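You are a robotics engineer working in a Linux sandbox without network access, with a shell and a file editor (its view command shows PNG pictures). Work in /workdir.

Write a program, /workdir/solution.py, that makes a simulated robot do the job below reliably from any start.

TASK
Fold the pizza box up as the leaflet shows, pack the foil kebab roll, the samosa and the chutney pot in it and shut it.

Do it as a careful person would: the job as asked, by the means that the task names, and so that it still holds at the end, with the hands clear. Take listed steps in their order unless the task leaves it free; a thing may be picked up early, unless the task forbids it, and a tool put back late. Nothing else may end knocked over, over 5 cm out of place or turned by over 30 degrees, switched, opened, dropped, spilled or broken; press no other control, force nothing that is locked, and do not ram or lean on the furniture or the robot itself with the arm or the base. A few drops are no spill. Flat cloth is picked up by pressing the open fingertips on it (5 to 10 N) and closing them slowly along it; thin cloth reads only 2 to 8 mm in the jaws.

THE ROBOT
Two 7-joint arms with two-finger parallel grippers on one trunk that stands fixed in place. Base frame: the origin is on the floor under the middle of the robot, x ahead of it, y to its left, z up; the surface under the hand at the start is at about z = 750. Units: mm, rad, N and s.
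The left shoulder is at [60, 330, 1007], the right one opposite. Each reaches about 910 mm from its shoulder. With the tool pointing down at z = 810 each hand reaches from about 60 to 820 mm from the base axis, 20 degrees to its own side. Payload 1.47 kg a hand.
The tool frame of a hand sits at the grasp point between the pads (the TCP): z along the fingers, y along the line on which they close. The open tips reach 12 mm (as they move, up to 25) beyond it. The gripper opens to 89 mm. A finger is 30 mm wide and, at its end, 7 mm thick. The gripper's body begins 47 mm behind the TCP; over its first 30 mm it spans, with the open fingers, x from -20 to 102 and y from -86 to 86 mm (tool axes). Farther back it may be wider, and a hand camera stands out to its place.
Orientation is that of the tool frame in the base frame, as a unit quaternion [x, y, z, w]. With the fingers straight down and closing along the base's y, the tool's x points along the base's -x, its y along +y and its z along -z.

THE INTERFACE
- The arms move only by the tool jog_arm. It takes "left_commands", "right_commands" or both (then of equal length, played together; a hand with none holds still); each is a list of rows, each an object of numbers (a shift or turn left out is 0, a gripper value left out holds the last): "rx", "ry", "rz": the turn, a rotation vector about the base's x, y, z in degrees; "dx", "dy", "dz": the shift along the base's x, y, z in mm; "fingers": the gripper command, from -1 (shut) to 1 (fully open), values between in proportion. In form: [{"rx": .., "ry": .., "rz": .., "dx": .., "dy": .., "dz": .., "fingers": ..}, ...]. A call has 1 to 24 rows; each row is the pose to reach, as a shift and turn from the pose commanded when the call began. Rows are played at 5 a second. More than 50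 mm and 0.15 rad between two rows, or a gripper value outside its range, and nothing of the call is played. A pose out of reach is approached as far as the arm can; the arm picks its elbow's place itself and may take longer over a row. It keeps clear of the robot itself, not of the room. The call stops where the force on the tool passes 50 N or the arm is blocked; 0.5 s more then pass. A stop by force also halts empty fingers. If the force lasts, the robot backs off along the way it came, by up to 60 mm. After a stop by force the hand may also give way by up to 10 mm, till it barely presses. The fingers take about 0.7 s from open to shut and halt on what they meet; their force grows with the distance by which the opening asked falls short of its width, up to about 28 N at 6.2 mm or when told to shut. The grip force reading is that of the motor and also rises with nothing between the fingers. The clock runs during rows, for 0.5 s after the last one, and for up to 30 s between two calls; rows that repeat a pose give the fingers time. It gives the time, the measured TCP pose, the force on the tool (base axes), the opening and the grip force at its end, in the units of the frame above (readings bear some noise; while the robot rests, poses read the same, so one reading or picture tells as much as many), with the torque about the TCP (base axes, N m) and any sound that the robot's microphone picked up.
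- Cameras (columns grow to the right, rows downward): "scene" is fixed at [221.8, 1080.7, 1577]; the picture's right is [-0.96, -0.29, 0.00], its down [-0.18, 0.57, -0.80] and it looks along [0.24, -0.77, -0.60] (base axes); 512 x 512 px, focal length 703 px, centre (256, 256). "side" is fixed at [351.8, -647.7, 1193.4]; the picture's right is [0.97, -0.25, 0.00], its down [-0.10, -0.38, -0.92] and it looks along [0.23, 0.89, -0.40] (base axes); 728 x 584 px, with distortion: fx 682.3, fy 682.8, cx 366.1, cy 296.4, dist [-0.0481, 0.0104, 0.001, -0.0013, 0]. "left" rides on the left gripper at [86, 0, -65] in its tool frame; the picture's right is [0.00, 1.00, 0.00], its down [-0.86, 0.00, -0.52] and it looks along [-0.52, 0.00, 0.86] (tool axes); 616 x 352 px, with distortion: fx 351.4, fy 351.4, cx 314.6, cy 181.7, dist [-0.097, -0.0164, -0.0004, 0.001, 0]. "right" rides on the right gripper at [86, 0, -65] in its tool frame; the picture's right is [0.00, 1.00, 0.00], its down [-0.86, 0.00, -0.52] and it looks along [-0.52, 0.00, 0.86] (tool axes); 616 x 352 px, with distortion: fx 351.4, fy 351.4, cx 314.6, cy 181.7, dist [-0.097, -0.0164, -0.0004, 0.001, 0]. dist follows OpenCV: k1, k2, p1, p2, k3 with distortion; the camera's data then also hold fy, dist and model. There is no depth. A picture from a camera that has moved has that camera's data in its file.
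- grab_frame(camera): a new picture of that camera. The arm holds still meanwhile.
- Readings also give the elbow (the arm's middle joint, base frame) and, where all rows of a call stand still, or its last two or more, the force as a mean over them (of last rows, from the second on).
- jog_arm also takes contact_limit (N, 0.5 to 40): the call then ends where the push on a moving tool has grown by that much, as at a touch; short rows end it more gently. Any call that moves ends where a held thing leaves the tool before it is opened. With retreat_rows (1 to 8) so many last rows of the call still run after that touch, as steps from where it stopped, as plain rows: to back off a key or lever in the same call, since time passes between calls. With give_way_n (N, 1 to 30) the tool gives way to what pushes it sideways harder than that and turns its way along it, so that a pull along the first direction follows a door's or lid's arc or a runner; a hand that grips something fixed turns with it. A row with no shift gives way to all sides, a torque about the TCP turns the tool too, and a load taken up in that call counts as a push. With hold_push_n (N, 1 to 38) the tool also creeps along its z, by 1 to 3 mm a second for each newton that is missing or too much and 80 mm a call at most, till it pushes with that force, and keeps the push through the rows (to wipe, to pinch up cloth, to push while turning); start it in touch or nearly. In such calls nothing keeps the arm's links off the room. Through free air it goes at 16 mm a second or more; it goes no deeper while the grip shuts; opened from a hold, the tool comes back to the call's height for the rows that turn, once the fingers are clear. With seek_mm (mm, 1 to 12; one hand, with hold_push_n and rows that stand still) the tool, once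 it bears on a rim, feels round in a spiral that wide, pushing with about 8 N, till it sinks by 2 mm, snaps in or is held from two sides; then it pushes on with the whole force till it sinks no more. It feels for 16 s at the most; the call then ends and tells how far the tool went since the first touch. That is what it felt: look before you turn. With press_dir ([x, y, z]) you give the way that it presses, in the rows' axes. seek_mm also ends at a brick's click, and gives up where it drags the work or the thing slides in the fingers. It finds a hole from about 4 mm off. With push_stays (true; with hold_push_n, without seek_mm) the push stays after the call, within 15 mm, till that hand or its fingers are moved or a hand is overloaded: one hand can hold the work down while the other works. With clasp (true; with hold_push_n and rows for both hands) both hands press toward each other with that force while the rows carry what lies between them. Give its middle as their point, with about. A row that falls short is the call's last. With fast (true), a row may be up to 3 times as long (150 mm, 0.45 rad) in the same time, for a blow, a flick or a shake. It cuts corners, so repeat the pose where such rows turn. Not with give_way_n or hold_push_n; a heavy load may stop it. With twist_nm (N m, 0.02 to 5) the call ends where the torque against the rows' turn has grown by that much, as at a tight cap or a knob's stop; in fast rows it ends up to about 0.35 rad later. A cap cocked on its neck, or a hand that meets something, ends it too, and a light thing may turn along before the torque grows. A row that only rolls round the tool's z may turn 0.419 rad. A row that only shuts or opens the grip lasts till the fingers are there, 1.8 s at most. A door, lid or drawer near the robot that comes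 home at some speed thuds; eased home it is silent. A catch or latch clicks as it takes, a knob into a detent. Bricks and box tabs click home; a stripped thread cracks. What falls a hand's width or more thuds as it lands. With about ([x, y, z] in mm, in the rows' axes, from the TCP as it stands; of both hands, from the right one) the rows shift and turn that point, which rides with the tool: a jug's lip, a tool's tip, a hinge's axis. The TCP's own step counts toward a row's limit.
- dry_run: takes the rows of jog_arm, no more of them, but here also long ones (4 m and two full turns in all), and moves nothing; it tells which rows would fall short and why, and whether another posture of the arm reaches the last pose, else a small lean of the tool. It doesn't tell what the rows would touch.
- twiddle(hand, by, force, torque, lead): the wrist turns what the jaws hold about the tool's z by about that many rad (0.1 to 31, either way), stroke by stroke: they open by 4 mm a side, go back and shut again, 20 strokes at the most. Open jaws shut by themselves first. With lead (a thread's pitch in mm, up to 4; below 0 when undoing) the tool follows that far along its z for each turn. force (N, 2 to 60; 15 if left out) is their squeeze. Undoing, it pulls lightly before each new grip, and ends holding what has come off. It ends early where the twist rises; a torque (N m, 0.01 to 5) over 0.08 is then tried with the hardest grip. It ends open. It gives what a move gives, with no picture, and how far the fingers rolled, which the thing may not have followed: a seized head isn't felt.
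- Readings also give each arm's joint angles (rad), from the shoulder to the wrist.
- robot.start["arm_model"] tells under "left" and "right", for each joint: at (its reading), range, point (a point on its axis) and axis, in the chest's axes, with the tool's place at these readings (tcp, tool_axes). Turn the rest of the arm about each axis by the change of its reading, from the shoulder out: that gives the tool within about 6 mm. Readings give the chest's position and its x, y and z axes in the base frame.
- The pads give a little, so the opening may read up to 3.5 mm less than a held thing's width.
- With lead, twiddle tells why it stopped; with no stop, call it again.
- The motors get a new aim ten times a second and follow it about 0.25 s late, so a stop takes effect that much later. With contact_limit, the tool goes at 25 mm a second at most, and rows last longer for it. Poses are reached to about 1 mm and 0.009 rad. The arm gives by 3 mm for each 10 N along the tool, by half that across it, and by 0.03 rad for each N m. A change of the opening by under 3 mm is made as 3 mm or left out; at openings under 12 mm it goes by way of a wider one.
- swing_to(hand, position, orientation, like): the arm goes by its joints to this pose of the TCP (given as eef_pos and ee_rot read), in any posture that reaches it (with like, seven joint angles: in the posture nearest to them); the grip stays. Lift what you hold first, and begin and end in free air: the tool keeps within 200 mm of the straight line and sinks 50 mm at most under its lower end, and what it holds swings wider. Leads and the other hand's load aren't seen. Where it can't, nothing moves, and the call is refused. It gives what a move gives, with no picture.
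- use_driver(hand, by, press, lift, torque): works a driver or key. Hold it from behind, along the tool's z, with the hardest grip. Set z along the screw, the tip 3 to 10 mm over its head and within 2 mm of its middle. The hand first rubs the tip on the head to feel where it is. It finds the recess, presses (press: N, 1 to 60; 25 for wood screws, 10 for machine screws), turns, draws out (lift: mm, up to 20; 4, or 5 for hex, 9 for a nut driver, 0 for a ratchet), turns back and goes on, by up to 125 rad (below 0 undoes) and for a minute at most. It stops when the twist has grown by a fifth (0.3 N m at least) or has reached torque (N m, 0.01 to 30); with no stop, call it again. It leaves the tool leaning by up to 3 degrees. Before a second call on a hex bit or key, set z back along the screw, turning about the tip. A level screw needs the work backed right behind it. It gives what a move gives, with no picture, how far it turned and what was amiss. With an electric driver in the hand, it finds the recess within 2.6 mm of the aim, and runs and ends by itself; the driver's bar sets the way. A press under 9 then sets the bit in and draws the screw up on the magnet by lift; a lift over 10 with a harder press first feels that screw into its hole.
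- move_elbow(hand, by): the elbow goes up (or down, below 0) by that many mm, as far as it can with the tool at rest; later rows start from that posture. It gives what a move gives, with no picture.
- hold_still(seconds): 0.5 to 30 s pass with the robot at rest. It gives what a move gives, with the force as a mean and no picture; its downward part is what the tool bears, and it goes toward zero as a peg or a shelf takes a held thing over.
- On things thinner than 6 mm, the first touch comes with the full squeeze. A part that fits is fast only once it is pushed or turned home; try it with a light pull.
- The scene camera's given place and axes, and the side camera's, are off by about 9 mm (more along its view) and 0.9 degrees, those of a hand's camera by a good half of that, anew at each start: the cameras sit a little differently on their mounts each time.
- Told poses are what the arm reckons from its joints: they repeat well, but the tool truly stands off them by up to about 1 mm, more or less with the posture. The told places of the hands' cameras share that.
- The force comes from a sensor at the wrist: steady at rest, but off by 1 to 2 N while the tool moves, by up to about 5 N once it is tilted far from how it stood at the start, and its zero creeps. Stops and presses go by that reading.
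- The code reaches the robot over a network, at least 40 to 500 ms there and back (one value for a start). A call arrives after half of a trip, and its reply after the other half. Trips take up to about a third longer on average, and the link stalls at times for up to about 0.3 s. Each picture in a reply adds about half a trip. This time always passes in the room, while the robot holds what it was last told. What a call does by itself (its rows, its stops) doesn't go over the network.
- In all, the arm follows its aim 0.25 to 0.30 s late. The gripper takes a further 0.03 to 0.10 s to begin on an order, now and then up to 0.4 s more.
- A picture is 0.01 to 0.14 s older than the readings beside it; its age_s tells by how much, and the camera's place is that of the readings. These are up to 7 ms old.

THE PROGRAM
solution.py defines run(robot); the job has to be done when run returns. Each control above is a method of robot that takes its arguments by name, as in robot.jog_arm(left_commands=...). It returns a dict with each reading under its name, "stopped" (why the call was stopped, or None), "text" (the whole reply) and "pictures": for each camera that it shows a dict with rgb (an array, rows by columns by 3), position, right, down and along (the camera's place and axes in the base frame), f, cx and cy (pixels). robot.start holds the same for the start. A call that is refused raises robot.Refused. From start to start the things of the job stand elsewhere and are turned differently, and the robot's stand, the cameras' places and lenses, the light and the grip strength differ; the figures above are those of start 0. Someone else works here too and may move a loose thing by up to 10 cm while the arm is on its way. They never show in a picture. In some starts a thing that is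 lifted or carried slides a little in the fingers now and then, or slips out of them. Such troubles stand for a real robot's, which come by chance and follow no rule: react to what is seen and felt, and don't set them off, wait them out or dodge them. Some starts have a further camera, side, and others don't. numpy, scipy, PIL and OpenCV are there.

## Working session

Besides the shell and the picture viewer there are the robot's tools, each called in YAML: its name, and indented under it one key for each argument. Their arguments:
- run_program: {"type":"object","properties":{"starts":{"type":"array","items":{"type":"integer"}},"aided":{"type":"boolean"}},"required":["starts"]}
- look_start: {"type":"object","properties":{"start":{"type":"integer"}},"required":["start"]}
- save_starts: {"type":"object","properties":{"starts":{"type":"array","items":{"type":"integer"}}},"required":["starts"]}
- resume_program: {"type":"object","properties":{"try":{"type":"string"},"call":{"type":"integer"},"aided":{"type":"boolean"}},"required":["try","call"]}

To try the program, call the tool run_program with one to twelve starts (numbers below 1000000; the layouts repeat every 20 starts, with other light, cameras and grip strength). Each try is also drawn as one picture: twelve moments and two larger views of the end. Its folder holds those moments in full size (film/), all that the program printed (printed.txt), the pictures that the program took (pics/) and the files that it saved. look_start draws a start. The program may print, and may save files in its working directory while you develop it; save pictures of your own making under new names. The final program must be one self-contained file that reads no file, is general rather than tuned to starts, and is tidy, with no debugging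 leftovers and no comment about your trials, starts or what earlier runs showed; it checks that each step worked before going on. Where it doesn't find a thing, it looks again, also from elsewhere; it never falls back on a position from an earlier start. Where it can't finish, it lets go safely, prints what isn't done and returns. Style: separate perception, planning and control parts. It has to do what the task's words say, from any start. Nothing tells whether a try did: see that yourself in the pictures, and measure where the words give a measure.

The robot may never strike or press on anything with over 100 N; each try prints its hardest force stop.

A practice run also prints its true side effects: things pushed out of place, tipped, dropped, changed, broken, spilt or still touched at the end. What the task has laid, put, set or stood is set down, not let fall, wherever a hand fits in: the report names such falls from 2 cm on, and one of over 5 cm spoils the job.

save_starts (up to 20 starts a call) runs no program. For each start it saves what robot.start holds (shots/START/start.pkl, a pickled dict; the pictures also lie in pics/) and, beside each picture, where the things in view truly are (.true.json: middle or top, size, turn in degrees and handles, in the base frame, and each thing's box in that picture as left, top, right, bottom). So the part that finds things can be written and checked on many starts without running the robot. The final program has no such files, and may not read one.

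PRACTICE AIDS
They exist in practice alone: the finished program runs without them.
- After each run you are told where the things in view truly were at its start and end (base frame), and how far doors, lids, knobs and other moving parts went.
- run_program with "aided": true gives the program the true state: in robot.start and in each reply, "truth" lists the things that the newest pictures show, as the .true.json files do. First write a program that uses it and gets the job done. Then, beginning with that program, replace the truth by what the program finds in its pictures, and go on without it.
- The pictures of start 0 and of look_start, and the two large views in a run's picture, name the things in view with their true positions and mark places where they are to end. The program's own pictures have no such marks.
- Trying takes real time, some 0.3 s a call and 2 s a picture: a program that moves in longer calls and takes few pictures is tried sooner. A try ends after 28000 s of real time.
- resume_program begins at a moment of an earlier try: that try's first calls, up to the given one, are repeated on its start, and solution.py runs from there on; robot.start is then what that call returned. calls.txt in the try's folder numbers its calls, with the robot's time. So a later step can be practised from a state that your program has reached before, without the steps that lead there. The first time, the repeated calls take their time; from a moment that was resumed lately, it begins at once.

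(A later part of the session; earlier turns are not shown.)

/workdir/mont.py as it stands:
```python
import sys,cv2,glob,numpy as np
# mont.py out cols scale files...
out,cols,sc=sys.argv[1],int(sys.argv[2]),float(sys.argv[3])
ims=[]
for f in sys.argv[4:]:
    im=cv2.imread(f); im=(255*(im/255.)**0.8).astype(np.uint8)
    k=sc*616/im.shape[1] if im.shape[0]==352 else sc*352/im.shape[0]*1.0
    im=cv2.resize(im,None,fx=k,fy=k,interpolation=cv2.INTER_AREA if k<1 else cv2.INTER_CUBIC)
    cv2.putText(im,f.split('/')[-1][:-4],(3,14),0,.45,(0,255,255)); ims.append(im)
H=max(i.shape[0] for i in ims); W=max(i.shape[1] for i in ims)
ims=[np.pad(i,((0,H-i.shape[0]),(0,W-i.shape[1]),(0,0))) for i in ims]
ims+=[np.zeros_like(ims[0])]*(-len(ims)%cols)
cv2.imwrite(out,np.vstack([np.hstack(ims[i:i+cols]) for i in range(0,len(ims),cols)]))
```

```bash
cd /workdir && grep -n "^class Rig" solution.py; sed -n '/^class Rig/,/^class Watch/p' solution.py
```

```text
1126:class Rig:
class Rig:
    """The two arms: their readings, their commanded poses and the plain moves."""

    MOST_ROWS, MOST_TURN = 24, 0.13
    CLEAR = TABLE + 190
    PARKING = {"left": vec(330, 330, 1080), "right": vec(330, -270, 1080)}

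    def __init__(self, robot):
        self.robot = robot
        self.reading = robot.start
        self.arms = {hand: Arm(hand, robot.start) for hand in HANDS}
        self.aim = {hand: self.pose(hand) for hand in HANDS}
        self.pressing = {}
        self.clicks = 0
        self.laden = False

    def pose(self, hand):
        return vec(*self.reading[f"{hand}_eef_pos"]), Rotation.from_quat(self.reading[f"{hand}_ee_rot"]).as_matrix()

    def force(self, hand):
        return vec(*self.reading[f"{hand}_ft_force"])

    def gap(self, hand):
        return self.reading[f"{hand}_finger_gap"]

    def squeeze(self, hand):
        return self.reading[f"{hand}_gripper_force"]

    def joints(self, hand):
        return vec(*self.reading[f"{hand}_joint angles"])

    def outward(self, hand):
        """The level way from the shoulder. As the joints give, a push down skids this way, and the reverse."""
        return unit((self.aim[hand][0] - self.arms[hand].shoulder) * [1, 1, 0])

    def call(self, control, **arguments):
        try:
            return getattr(self.robot, control)(**arguments)
        except self.robot.Refused as refusal:
            raise OutOfReach(f"{control} was refused: {refusal}") from None

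    def act(self, control, **arguments):
        self.reading = self.call(control, **arguments)
        self.clicks += self.reading["text"].count("click")

    def wait(self, seconds):
        self.act("hold_still", seconds=seconds)

    def picture(self, hand):
        return self.call("grab_frame", camera=hand)["pictures"][hand]

    def play(self, rows, gap=None, **options):
        """Play {hand: [pose, ...]}, one pose a row."""
        done, total = 0, len(next(iter(rows.values())))
        while done < total:
            part = {hand: poses[done:done + self.MOST_ROWS] for hand, poses in rows.items()}
            commands = {f"{hand}_commands": [self.row(hand, pose, gap) for pose in poses]
                        for hand, poses in part.items()}
            self.act("jog_arm", **commands, **options)
            stopped, short = self.reading["stopped"], "out of reach" in self.reading["text"]
            for hand, poses in part.items():
                self.aim[hand] = self.pose(hand) if stopped or short else poses[-1]
                if short and norm(self.pose(hand)[0] - poses[-1][0]) > 10:
                    raise OutOfReach(f"the {hand} hand fell short of its aim")
            if not stopped:
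                done += self.MOST_ROWS
            elif "left the tool" in stopped and not self.laden:
                hand, poses = next(iter(part.items()))
                done += int(np.argmin([norm(pose[0] - self.aim[hand][0]) for pose in poses]))
            else:
                self.pressing.clear()
                self.aim = {hand: self.pose(hand) for hand in HANDS}
                raise (Slip if "left the tool" in stopped else OutOfReach if "blocked" in stopped else Setback)(stopped)

    def row(self, hand, pose, gap):
        position, axes = self.aim[hand]
        values = np.r_[pose[0] - position, np.degrees(turn_between(axes, pose[1]))]
        row = dict(zip(("dx", "dy", "dz", "rx", "ry", "rz"), map(float, values)))
        if gap is not None:
            row["fingers"] = float(np.clip(2 * gap / OPEN - 1, -1, 1))
        return row

    def move_both(self, paths, step=40, gap=None, **options):
        """Go straight from pose to pose along {hand: [pose, ...]}, at most step mm a row."""
        rows = {hand: [] for hand in paths}
        last = {hand: self.aim[hand] for hand in paths}
        for stage in zip(*paths.values()):
            legs = {hand: (pose[0] - last[hand][0], turn_between(last[hand][1], pose[1]))
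                    for hand, pose in zip(paths, stage)}
            count = int(max(max(norm(shift) / step, norm(spin) / self.MOST_TURN) for shift, spin in legs.values())) + 1
            for hand, (shift, spin) in legs.items():
                position, axes = last[hand]
                rows[hand] += [(position + shift * k, Rotation.from_rotvec(spin * k).as_matrix() @ axes)
                               for k in np.arange(1, count + 1) / count]
                last[hand] = rows[hand][-1]
        self.play(rows, gap, **options)

    def move(self, hand, *poses, step=40, gap=None, **options):
        self.move_both({hand: poses}, step, gap, **options)

    def lower(self, hand, pose):
        """Come down on a pose ever more slowly, and stop at any touch over the last stretch."""
        position, axes = pose
        top, near, close = ((position + UP * min(self.aim[hand][0][2] - position[2], height), axes)
                            for height in (np.inf, 90, 32))
        self.move(hand, top, near)
        self.move(hand, close, step=15, contact_limit=7)
        self.move(hand, pose, step=2.5, contact_limit=6)

    def shift(self, hand, by, step=40, gap=None):
        position, axes = self.aim[hand]
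        self.move(hand, (position + by, axes), step=step, gap=gap)

    def set_gap(self, hand, gap):
        self.play({hand: [self.aim[hand]]}, gap)

    def grip_card(self, hand):
        self.set_gap(hand, 0)
        if not 1.2 < self.gap(hand) < 6:
            raise Setback("the card is not in the fingers")

    def let_go(self, hand):
        """Unless the jaws are shut on nothing, open them until they are well clear of what they hold."""
        touching = self.gap(hand) > 1.2
        while touching and self.gap(hand) < OPEN - 4:
            before, touching = self.gap(hand), self.squeeze(hand) > 1
            self.set_gap(hand, before + 14)
            touching = touching and self.gap(hand) > before + 5

    def rise(self, hand, height, gap=None):
        if self.aim[hand][0][2] < height - 1:
            self.shift(hand, UP * (height - self.aim[hand][0][2]), gap=gap)

    def swing(self, hand, pose):
        """Go by the joints to a pose, arriving in a posture with room to work."""
        joints = self.arms[hand].posture(*pose)
        if joints is None:
            raise OutOfReach(f"the {hand} hand cannot reach {pose[0].round()}")
        self.act("swing_to", hand=hand, position=pose[0].tolist(), like=joints.tolist(),
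                 orientation=Rotation.from_matrix(pose[1]).as_quat().tolist())
        self.aim[hand] = self.pose(hand)
        if self.reading["stopped"]:
            raise Setback(self.reading["stopped"])

    def park(self, hand):
        if norm(self.aim[hand][0] - self.PARKING[hand]) > 20:
            self.rise(hand, self.CLEAR)
            self.swing(hand, (self.PARKING[hand], pointing_down(90 * SIDE[hand])))

    def bring(self, poses):
        """Bring the given hands to their poses in free air, and park a hand that has none."""
        for hand in HANDS:
            self.rise(hand, self.CLEAR)
        if max(map(self.gap, HANDS)) > 1:
            self.play({hand: [self.aim[hand]] for hand in HANDS}, 0)
        for hand in HANDS:
            if hand not in poses or len(poses) > 1:
                self.park(hand)
        for hand, pose in poses.items():
            self.swing(hand, pose)

    def pin(self, hand, force, brace):
        """Press down with the fingertips and keep pressing while the other hand works."""
        push, outward = brace - UP, self.outward(hand)
        aside = np.cross(UP, outward) * SIDE[hand]
        # The arm is softer along its reach than across it: the way to press is not that of the push.
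        way = unit(-UP + outward * (0.72 * push @ outward - 0.45) + aside * (1.6 * push @ aside - 0.08))
        try:
            self.play({hand: [self.aim[hand]] * 10}, hold_push_n=float(min(38, force * push @ way)),
                      push_stays=True, press_dir=way.tolist())
        except OutOfReach:
            if force < 30:
                raise
            return self.pin(hand, 0.88 * force, brace)      # stretched far out, the arm gives too much
        self.pressing[hand] = way

    def unpin(self, hand):
        way = self.pressing.pop(hand, None)
        if way is not None:
            position, axes = self.aim[hand]
            self.move(hand, (position - way * 34, axes), (position - way * 34 + UP * 14, axes), step=7.5)
            self.aim[hand] = self.pose(hand)



class Watch:
```

```bash
cd /workdir && cat > solution.py <<'E'
def run(robot):
    s=robot.start
    print({k:s[k] for k in s if k.startswith(('left_eef','right_eef','left_ft','right_ft','left_finger','right_finger','left_gripper','right_gripper','stopped','t')) and k not in('text','truth')})
    r=robot.hold_still(seconds=0.5)
    print({k:r[k] for k in r if k.startswith(('left_finger','right_finger','left_gripper','right_gripper'))})
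E
tail -95 runs/123_start144/calls.txt | awk '{printf "%s %s %s; ", $1,$2,$4}'; echo; ls runs/123_start144/pics/*.png | tail -50 | xargs -n1 basename | tr '\n' ' '
```

```text
490 909.7 grab_frame; 491 913.4 swing_to; 492 913.6 grab_frame; 493 916.8 jog_arm; 494 917.0 grab_frame; 495 918.9 jog_arm; 496 921.7 jog_arm; 497 922.9 jog_arm; 498 924.1 jog_arm; 499 926.0 jog_arm; 500 927.2 hold_still; 501 928.8 jog_arm; 502 929.8 jog_arm; 503 931.2 jog_arm; 504 932.4 jog_arm; 505 933.8 jog_arm; 506 936.7 swing_to; 507 938.0 jog_arm; 508 940.8 swing_to; 509 946.1 swing_to; 510 946.3 grab_frame; 511 946.7 grab_frame; 512 950.3 swing_to; 513 954.9 swing_to; 514 955.2 grab_frame; 515 955.5 grab_frame; 516 957.9 swing_to; 517 960.2 swing_to; 518 960.4 grab_frame; 519 960.7 grab_frame; 520 966.6 swing_to; 521 969.2 swing_to; 522 969.4 grab_frame; 523 972.0 jog_arm; 524 972.2 grab_frame; 525 973.8 jog_arm; 526 975.4 jog_arm; 527 977.3 swing_to; 528 977.5 grab_frame; 529 979.5 jog_arm; 530 980.9 swing_to; 531 981.1 grab_frame; 532 983.8 jog_arm; 533 984.0 grab_frame; 534 986.0 jog_arm; 535 988.4 jog_arm; 536 989.6 jog_arm; 537 991.3 jog_arm; 538 994.4 swing_to; 539 996.0 jog_arm; 540 998.7 swing_to; 541 1004.1 swing_to; 542 1004.3 grab_frame; 543 1004.6 grab_frame; 544 1008.1 swing_to; 545 1012.7 swing_to; 546 1012.9 grab_frame; 547 1013.2 grab_frame; 548 1015.8 swing_to; 549 1018.1 swing_to; 550 1018.3 grab_frame; 551 1018.6 grab_frame; 552 1024.5 swing_to; 553 1027.9 swing_to; 554 1028.2 grab_frame; 555 1030.6 jog_arm; 556 1030.8 grab_frame; 557 1032.7 jog_arm; 558 1035.1 jog_arm; 559 1036.3 jog_arm; 560 1038.7 jog_arm; 561 1042.7 swing_to; 562 1044.3 jog_arm; 563 1047.0 swing_to; 564 1052.3 swing_to; 565 1052.5 grab_frame; 566 1052.9 grab_frame; 567 1056.3 swing_to; 568 1060.9 swing_to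; 569 1061.1 grab_frame; 570 1061.5 grab_frame; 571 1063.9 swing_to; 572 1066.2 swing_to; 573 1066.4 grab_frame; 574 1066.8 grab_frame; 575 1072.9 swing_to; 576 1075.6 swing_to; 577 1075.8 grab_frame; 578 1078.1 jog_arm; 579 1078.3 grab_frame; 580 1080.2 jog_arm; 581 1082.8 jog_arm; 582 1084.0 jog_arm; 583 1085.7 jog_arm; 584 1088.9 swing_to; 
357_right.png 361_left.png 372_left.png 376_left.png 381_left.png 403_left.png 410_left.png 415_left.png 444_left.png 451_left.png 456_left.png 478_left.png 484_left.png 490_left.png 503_left.png 507_left.png 518_left.png 520_left.png 522_left.png 533_right.png 546_left.png 548_left.png 550_left.png 566_left.png 567_right.png 571_left.png 572_right.png 575_left.png 576_right.png 579_left.png 581_left.png 585_left.png 588_left.png 590_left.png 599_left.png 600_right.png 604_left.png 605_right.png 608_left.png 609_right.png 612_left.png 614_left.png 623_left.png 624_right.png 627_left.png 629_right.png 632_left.png 633_right.png 636_left.png 638_left.png 
```

resume_program:
  try: "123_start139"
  call: 469
  aided: true

```text
start 139: the program ran to its end; ended at 884 s after 1 calls; force stops 0; side effects: kebab roll is still touched; picture: runs/124_start139/film.png
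truly, at the start (base frame, mm): pizza box middle [465.0, 43.0, 751.0], turned 25.0 degrees; foil kebab roll middle [687.0, 94.0, 764.0], turned -80.0 degrees; pizza box inside top [464.0, 44.0, 753.0], turned 25.0 degrees; samosa middle [614.0, 278.0, 764.0], turned 127.0 degrees; chutney pot middle [689.0, -121.0, 764.0], turned -179.0 degrees; pizza box right back ear middle [519.0, 204.0, 751.0], turned to 0.0 degrees (shut 90.0, open 0.0); pizza box right lid wing middle [457.0, 310.0, 751.0], turned to 0.0 degrees (shut 90.0, open 0.0); pizza box left front ear middle [410.0, -118.0, 751.0], turned to -0.0 degrees (shut 90.0, open 0.0); pizza box back wall middle [412.0, 154.0, 751.0], turned to -0.0 degrees (shut 90.0, open 0.0); pizza box front wall middle [517.0, -69.0, 751.0], turned to -0.0 degrees (shut 90.0, open 0.0); pizza box wall top middle [530.0, -96.0, 751.0], turned to -0.0 degrees (shut 90.0, open 0.0); pizza box lid middle [361.0, 261.0, 751.0], turned to 0.0 degrees (shut 90.0, open 0.0); pizza box inner wall middle [543.0, -122.0, 751.0], turned to -0.0 degrees (shut 90.0, open 0.0); toothpick holder middle [379.0, -211.0, 764.0], turned -46.0 degrees; pizza box left side middle [358.0, -8.0, 751.0], turned to 0.0 degrees (shut 90.0, open 0.0); holder cap middle [355.0, -234.0, 764.0], turned -49.0 degrees
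truly, at the end (base frame, mm): pizza box middle [418.0, -43.0, 752.0], turned 8.0 degrees; foil kebab roll middle [686.0, 93.0, 766.0], turned -83.0 degrees; pizza box inside top [418.0, -42.0, 753.0], turned 8.0 degrees; samosa middle [614.0, 278.0, 764.0], turned 127.0 degrees; chutney pot middle [689.0, -121.0, 764.0], turned -179.0 degrees; box leaflet middle [839.0, 15.0, 878.0], turned -90.0 degrees; pizza box right side middle [509.0, -31.0, 778.0], turned to 89.9 degrees (shut 90.0, open 0.0); pizza box right back ear middle [466.0, 60.0, 778.0], turned to 85.7 degrees (shut 90.0, open 0.0); pizza box right lid wing middle [486.0, 190.0, 832.0], turned to 50.6 degrees (shut 90.0, open 0.0); pizza box back wall middle [401.0, 76.0, 764.0], turned to 27.2 degrees (shut 90.0, open 0.0); pizza box right front ear middle [493.0, -127.0, 778.0], turned to 89.6 degrees (shut 90.0, open 0.0); salt shaker middle [960.0, 200.0, 794.0], turned -90.0 degrees; pizza box lid middle [386.0, 180.0, 816.0], turned to -0.9 degrees (shut 90.0, open 0.0); holder cap middle [355.0, -234.0, 764.0], turned -49.0 degrees; pizza box wall top middle [431.0, -136.0, 804.0], turned to 93.6 degrees (shut 90.0, open 0.0); tumbler middle [935.0, 300.0, 796.0], turned -90.0 degrees
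truly, parts that move: pizza box right back ear turns from 90 (shut) to 0 (open) degrees: 0 at the start, -77 to 151.7 on the way, 85.7 at the end; pizza box right lid wing turns from 90 (shut) to 0 (open) degrees: 0 at the start, 0 to 95 on the way, 50.6 at the end; pizza box left front ear turns from 90 (shut) to 0 (open) degrees: -0 at the start, -74.2 to 152.4 on the way, 89.6 at the end; pizza box back wall turns from 90 (shut) to 0 (open) degrees: -0 at the start, -0.1 to 74.4 on the way, 27.2 at the end; pizza box front wall turns from 90 (shut) to 0 (open) degrees: -0 at the start, -0.1 to 90.6 on the way, 89.5 at the end; pizza box wall top turns from 90 (shut) to 0 (open) degrees: -0 at the start, -0 to 97.9 on the way, 93.6 at the end; pizza box lid turns from 90 (shut) to 0 (open) degrees: 0 at the start, -0.9 to 2.1 on the way, -0.9 at the end; pizza box inner wall turns from 90 (shut) to 0 (open) degrees: -0 at the start, -0 to 109.3 on the way, 85.6 at the end
{'stopped': None, 't': 883.1, 'left_eef_pos': [682.5, 96.2, 783.6], 'left_ft_force': [1.0, -0.5, 1.7], 'left_finger_gap': 31.4, 'left_gripper_force': 2.6, 'right_eef_pos': [330.1, -269.8, 1079.6], 'right_ft_force': [0.0, 0.1, 0.1], 'right_finger_gap': 0.0, 'right_gripper_force': 20.4}
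{'left_finger_gap': 31.4, 'left_gripper_force': 2.7, 'right_finger_gap': 0.0, 'right_gripper_force': 20.3}
```

View /workdir/runs/123_start144/film.png

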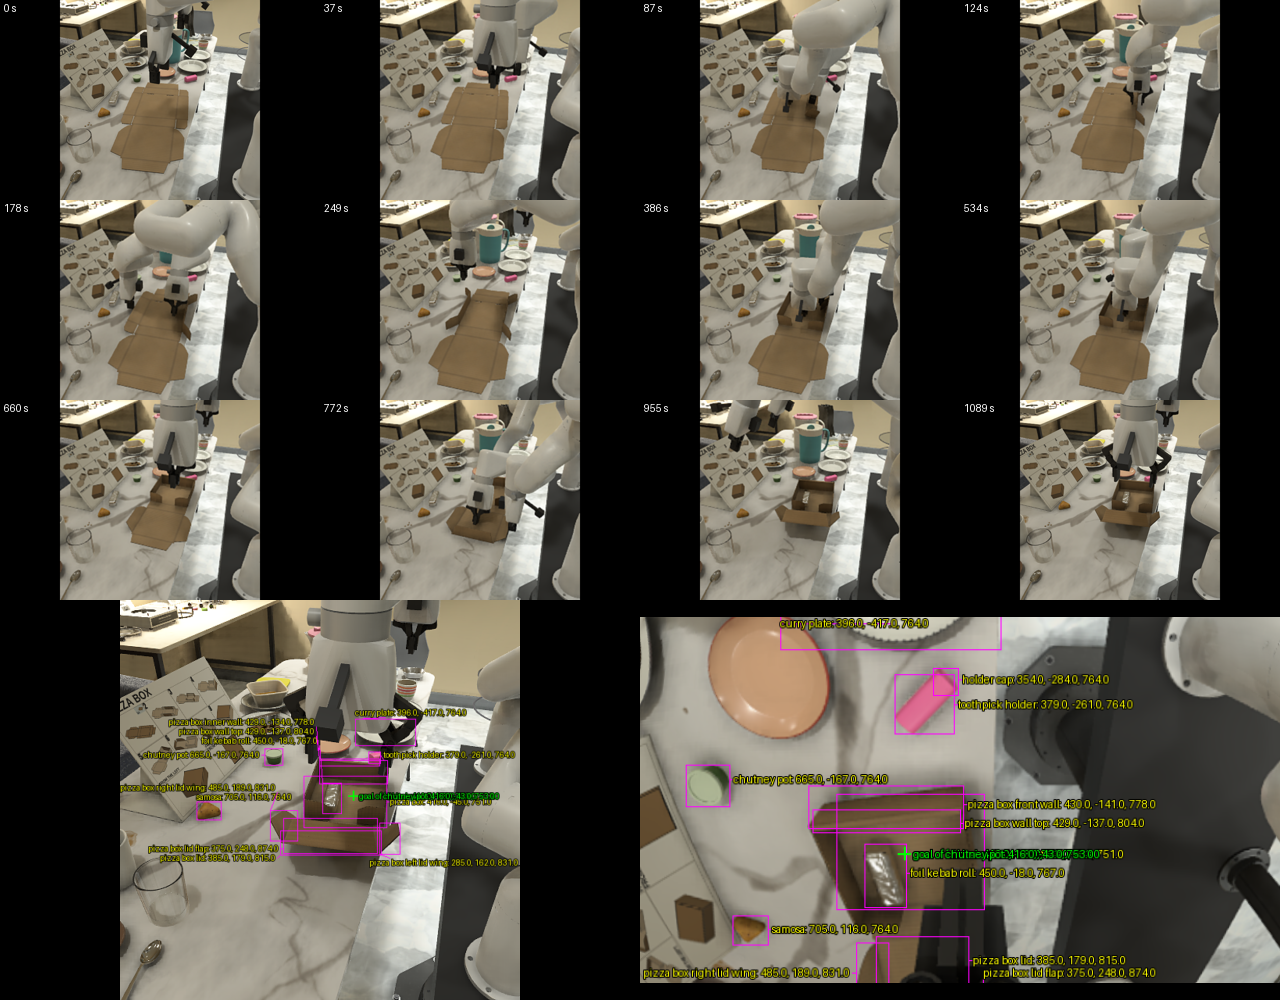

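resume_program:
  try: "123_start139"
  call: 472
  aided: true

```text
start 139: the program ran to its end; ended at 889 s after 1 calls; force stops 0; side effects: kebab roll is still touched; picture: runs/125_start139/film.png
truly, at the start (base frame, mm): pizza box middle [465.0, 43.0, 751.0], turned 25.0 degrees; foil kebab roll middle [687.0, 94.0, 764.0], turned -80.0 degrees; pizza box inside top [464.0, 44.0, 753.0], turned 25.0 degrees; samosa middle [614.0, 278.0, 764.0], turned 127.0 degrees; chutney pot middle [689.0, -121.0, 764.0], turned -179.0 degrees; pizza box right back ear middle [519.0, 204.0, 751.0], turned to 0.0 degrees (shut 90.0, open 0.0); pizza box right lid wing middle [457.0, 310.0, 751.0], turned to 0.0 degrees (shut 90.0, open 0.0); pizza box left front ear middle [410.0, -118.0, 751.0], turned to -0.0 degrees (shut 90.0, open 0.0); pizza box back wall middle [412.0, 154.0, 751.0], turned to -0.0 degrees (shut 90.0, open 0.0); pizza box front wall middle [517.0, -69.0, 751.0], turned to -0.0 degrees (shut 90.0, open 0.0); pizza box wall top middle [530.0, -96.0, 751.0], turned to -0.0 degrees (shut 90.0, open 0.0); pizza box lid middle [361.0, 261.0, 751.0], turned to 0.0 degrees (shut 90.0, open 0.0); pizza box inner wall middle [543.0, -122.0, 751.0], turned to -0.0 degrees (shut 90.0, open 0.0); toothpick holder middle [379.0, -211.0, 764.0], turned -46.0 degrees; pizza box left side middle [358.0, -8.0, 751.0], turned to 0.0 degrees (shut 90.0, open 0.0); holder cap middle [355.0, -234.0, 764.0], turned -49.0 degrees
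truly, at the end (base frame, mm): pizza box middle [418.0, -43.0, 752.0], turned 8.0 degrees; foil kebab roll middle [567.0, 39.0, 842.0], turned -83.0 degrees; pizza box inside top [418.0, -42.0, 753.0], turned 8.0 degrees; samosa middle [614.0, 278.0, 764.0], turned 127.0 degrees; chutney pot middle [689.0, -121.0, 764.0], turned -179.0 degrees; pizza box right side middle [509.0, -31.0, 778.0], turned to 89.9 degrees (shut 90.0, open 0.0); pizza box right back ear middle [466.0, 60.0, 778.0], turned to 85.7 degrees (shut 90.0, open 0.0); pizza box right lid wing middle [486.0, 190.0, 832.0], turned to 50.6 degrees (shut 90.0, open 0.0); pizza box back wall middle [401.0, 76.0, 764.0], turned to 27.2 degrees (shut 90.0, open 0.0); pizza box right front ear middle [493.0, -127.0, 778.0], turned to 89.6 degrees (shut 90.0, open 0.0); pizza box wall top middle [431.0, -136.0, 804.0], turned to 93.6 degrees (shut 90.0, open 0.0); pizza box lid middle [386.0, 180.0, 816.0], turned to -0.9 degrees (shut 90.0, open 0.0); pizza box inner wall middle [430.0, -132.0, 778.0], turned to 85.6 degrees (shut 90.0, open 0.0); pizza box left back ear middle [343.0, 42.0, 778.0], turned to 86.1 degrees (shut 90.0, open 0.0); pizza box front wall middle [431.0, -139.0, 778.0], turned to 89.5 degrees (shut 90.0, open 0.0); pizza box left side middle [327.0, -56.0, 778.0], turned to 90.0 degrees (shut 90.0, open 0.0)
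truly, parts that move: pizza box right back ear turns from 90 (shut) to 0 (open) degrees: 0 at the start, 0 to 85.7 on the way, 85.7 at the end; pizza box right lid wing turns from 90 (shut) to 0 (open) degrees: 0 at the start, 0 to 50.6 on the way, 50.6 at the end; pizza box left front ear turns from 90 (shut) to 0 (open) degrees: -0 at the start, -0 to -0 on the way, -0 at the end; pizza box back wall turns from 90 (shut) to 0 (open) degrees: -0 at the start, -0 to 27.2 on the way, 27.2 at the end; pizza box front wall turns from 90 (shut) to 0 (open) degrees: -0 at the start, -0 to 89.5 on the way, 89.5 at the end; pizza box wall top turns from 90 (shut) to 0 (open) degrees: -0 at the start, -0 to 93.6 on the way, 93.6 at the end; pizza box lid turns from 90 (shut) to 0 (open) degrees: 0 at the start, -0.9 to 0 on the way, -0.9 at the end; pizza box inner wall turns from 90 (shut) to 0 (open) degrees: -0 at the start, -0 to 85.6 on the way, 85.6 at the end
{'stopped': None, 't': 887.9, 'left_eef_pos': [563.0, 41.6, 858.9], 'left_ft_force': [0.8, -0.1, -0.8], 'left_finger_gap': 31.4, 'left_gripper_force': 2.4, 'right_eef_pos': [330.0, -269.7, 1079.8], 'right_ft_force': [0.0, -0.2, 0.2], 'right_finger_gap': 0.0, 'right_gripper_force': 20.9}
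{'left_finger_gap': 31.4, 'left_gripper_force': 3.2, 'right_finger_gap': 0.0, 'right_gripper_force': 20.3}
```

resume_program:
  try: "123_start139"
  call: 498
  aided: true

```text
start 139: the program ran to its end; ended at 940 s after 1 calls; force stops 0; side effects: kebab roll was dropped, not set down; foil kebab roll was let fall 7 cm into its place; picture: runs/126_start139/film.png
truly, at the start (base frame, mm): pizza box middle [465.0, 43.0, 751.0], turned 25.0 degrees; foil kebab roll middle [687.0, 94.0, 764.0], turned -80.0 degrees; pizza box inside top [464.0, 44.0, 753.0], turned 25.0 degrees; samosa middle [614.0, 278.0, 764.0], turned 127.0 degrees; chutney pot middle [689.0, -121.0, 764.0], turned -179.0 degrees; pizza box right back ear middle [519.0, 204.0, 751.0], turned to 0.0 degrees (shut 90.0, open 0.0); pizza box right lid wing middle [457.0, 310.0, 751.0], turned to 0.0 degrees (shut 90.0, open 0.0); pizza box left front ear middle [410.0, -118.0, 751.0], turned to -0.0 degrees (shut 90.0, open 0.0); pizza box back wall middle [412.0, 154.0, 751.0], turned to -0.0 degrees (shut 90.0, open 0.0); pizza box front wall middle [517.0, -69.0, 751.0], turned to -0.0 degrees (shut 90.0, open 0.0); pizza box wall top middle [530.0, -96.0, 751.0], turned to -0.0 degrees (shut 90.0, open 0.0); pizza box lid middle [361.0, 261.0, 751.0], turned to 0.0 degrees (shut 90.0, open 0.0); pizza box inner wall middle [543.0, -122.0, 751.0], turned to -0.0 degrees (shut 90.0, open 0.0); toothpick holder middle [379.0, -211.0, 764.0], turned -46.0 degrees; pizza box left side middle [358.0, -8.0, 751.0], turned to 0.0 degrees (shut 90.0, open 0.0); holder cap middle [355.0, -234.0, 764.0], turned -49.0 degrees
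truly, at the end (base frame, mm): pizza box middle [418.0, -43.0, 752.0], turned 8.0 degrees; foil kebab roll middle [575.0, 39.0, 764.0], turned -85.0 degrees; pizza box inside top [418.0, -42.0, 753.0], turned 8.0 degrees; samosa middle [614.0, 278.0, 764.0], turned 127.0 degrees; chutney pot middle [689.0, -121.0, 764.0], turned -179.0 degrees; pizza box right side middle [509.0, -31.0, 778.0], turned to 89.9 degrees (shut 90.0, open 0.0); pizza box right back ear middle [466.0, 60.0, 778.0], turned to 85.7 degrees (shut 90.0, open 0.0); box leaflet middle [839.0, 15.0, 878.0], turned -90.0 degrees; pizza box right lid wing middle [486.0, 190.0, 832.0], turned to 50.6 degrees (shut 90.0, open 0.0); pizza box back wall middle [401.0, 76.0, 764.0], turned to 27.2 degrees (shut 90.0, open 0.0); pizza box right front ear middle [493.0, -127.0, 778.0], turned to 89.6 degrees (shut 90.0, open 0.0); pizza box lid middle [386.0, 180.0, 816.0], turned to -0.9 degrees (shut 90.0, open 0.0); pizza box inner wall middle [430.0, -132.0, 778.0], turned to 85.6 degrees (shut 90.0, open 0.0); pizza box wall top middle [431.0, -136.0, 804.0], turned to 93.6 degrees (shut 90.0, open 0.0); pizza box front wall middle [431.0, -139.0, 778.0], turned to 89.5 degrees (shut 90.0, open 0.0); pizza box left back ear middle [343.0, 42.0, 778.0], turned to 86.1 degrees (shut 90.0, open 0.0)
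truly, parts that move: pizza box right back ear turns from 90 (shut) to 0 (open) degrees: 0 at the start, 0 to 85.7 on the way, 85.7 at the end; pizza box right lid wing turns from 90 (shut) to 0 (open) degrees: 0 at the start, 0 to 50.6 on the way, 50.6 at the end; pizza box left front ear turns from 90 (shut) to 0 (open) degrees: -0 at the start, -0 to -0 on the way, -0 at the end; pizza box back wall turns from 90 (shut) to 0 (open) degrees: -0 at the start, -0 to 27.2 on the way, 27.2 at the end; pizza box front wall turns from 90 (shut) to 0 (open) degrees: -0 at the start, -0 to 89.5 on the way, 89.5 at the end; pizza box wall top turns from 90 (shut) to 0 (open) degrees: -0 at the start, -0 to 93.6 on the way, 93.6 at the end; pizza box lid turns from 90 (shut) to 0 (open) degrees: 0 at the start, -0.9 to 0 on the way, -0.9 at the end; pizza box inner wall turns from 90 (shut) to 0 (open) degrees: -0 at the start, -0 to 85.6 on the way, 85.6 at the end
{'stopped': None, 't': 938.2, 'left_eef_pos': [645.2, 76.4, 782.4], 'left_ft_force': [0.5, -0.1, 0.0], 'left_finger_gap': 30.0, 'left_gripper_force': 0.1, 'right_eef_pos': [330.0, -269.9, 1079.9], 'right_ft_force': [0.2, -0.1, 0.2], 'right_finger_gap': 0.0, 'right_gripper_force': 20.4}
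{'left_finger_gap': 30.0, 'left_gripper_force': 0.1, 'right_finger_gap': 0.0, 'right_gripper_force': 20.3}
```

```bash
cd /workdir && python3 mont.py v.png 3 0.8 runs/123_start144/pics/{548,550,579,581,585,588,590,612,614}_left.png
```

```text
(no output)
```

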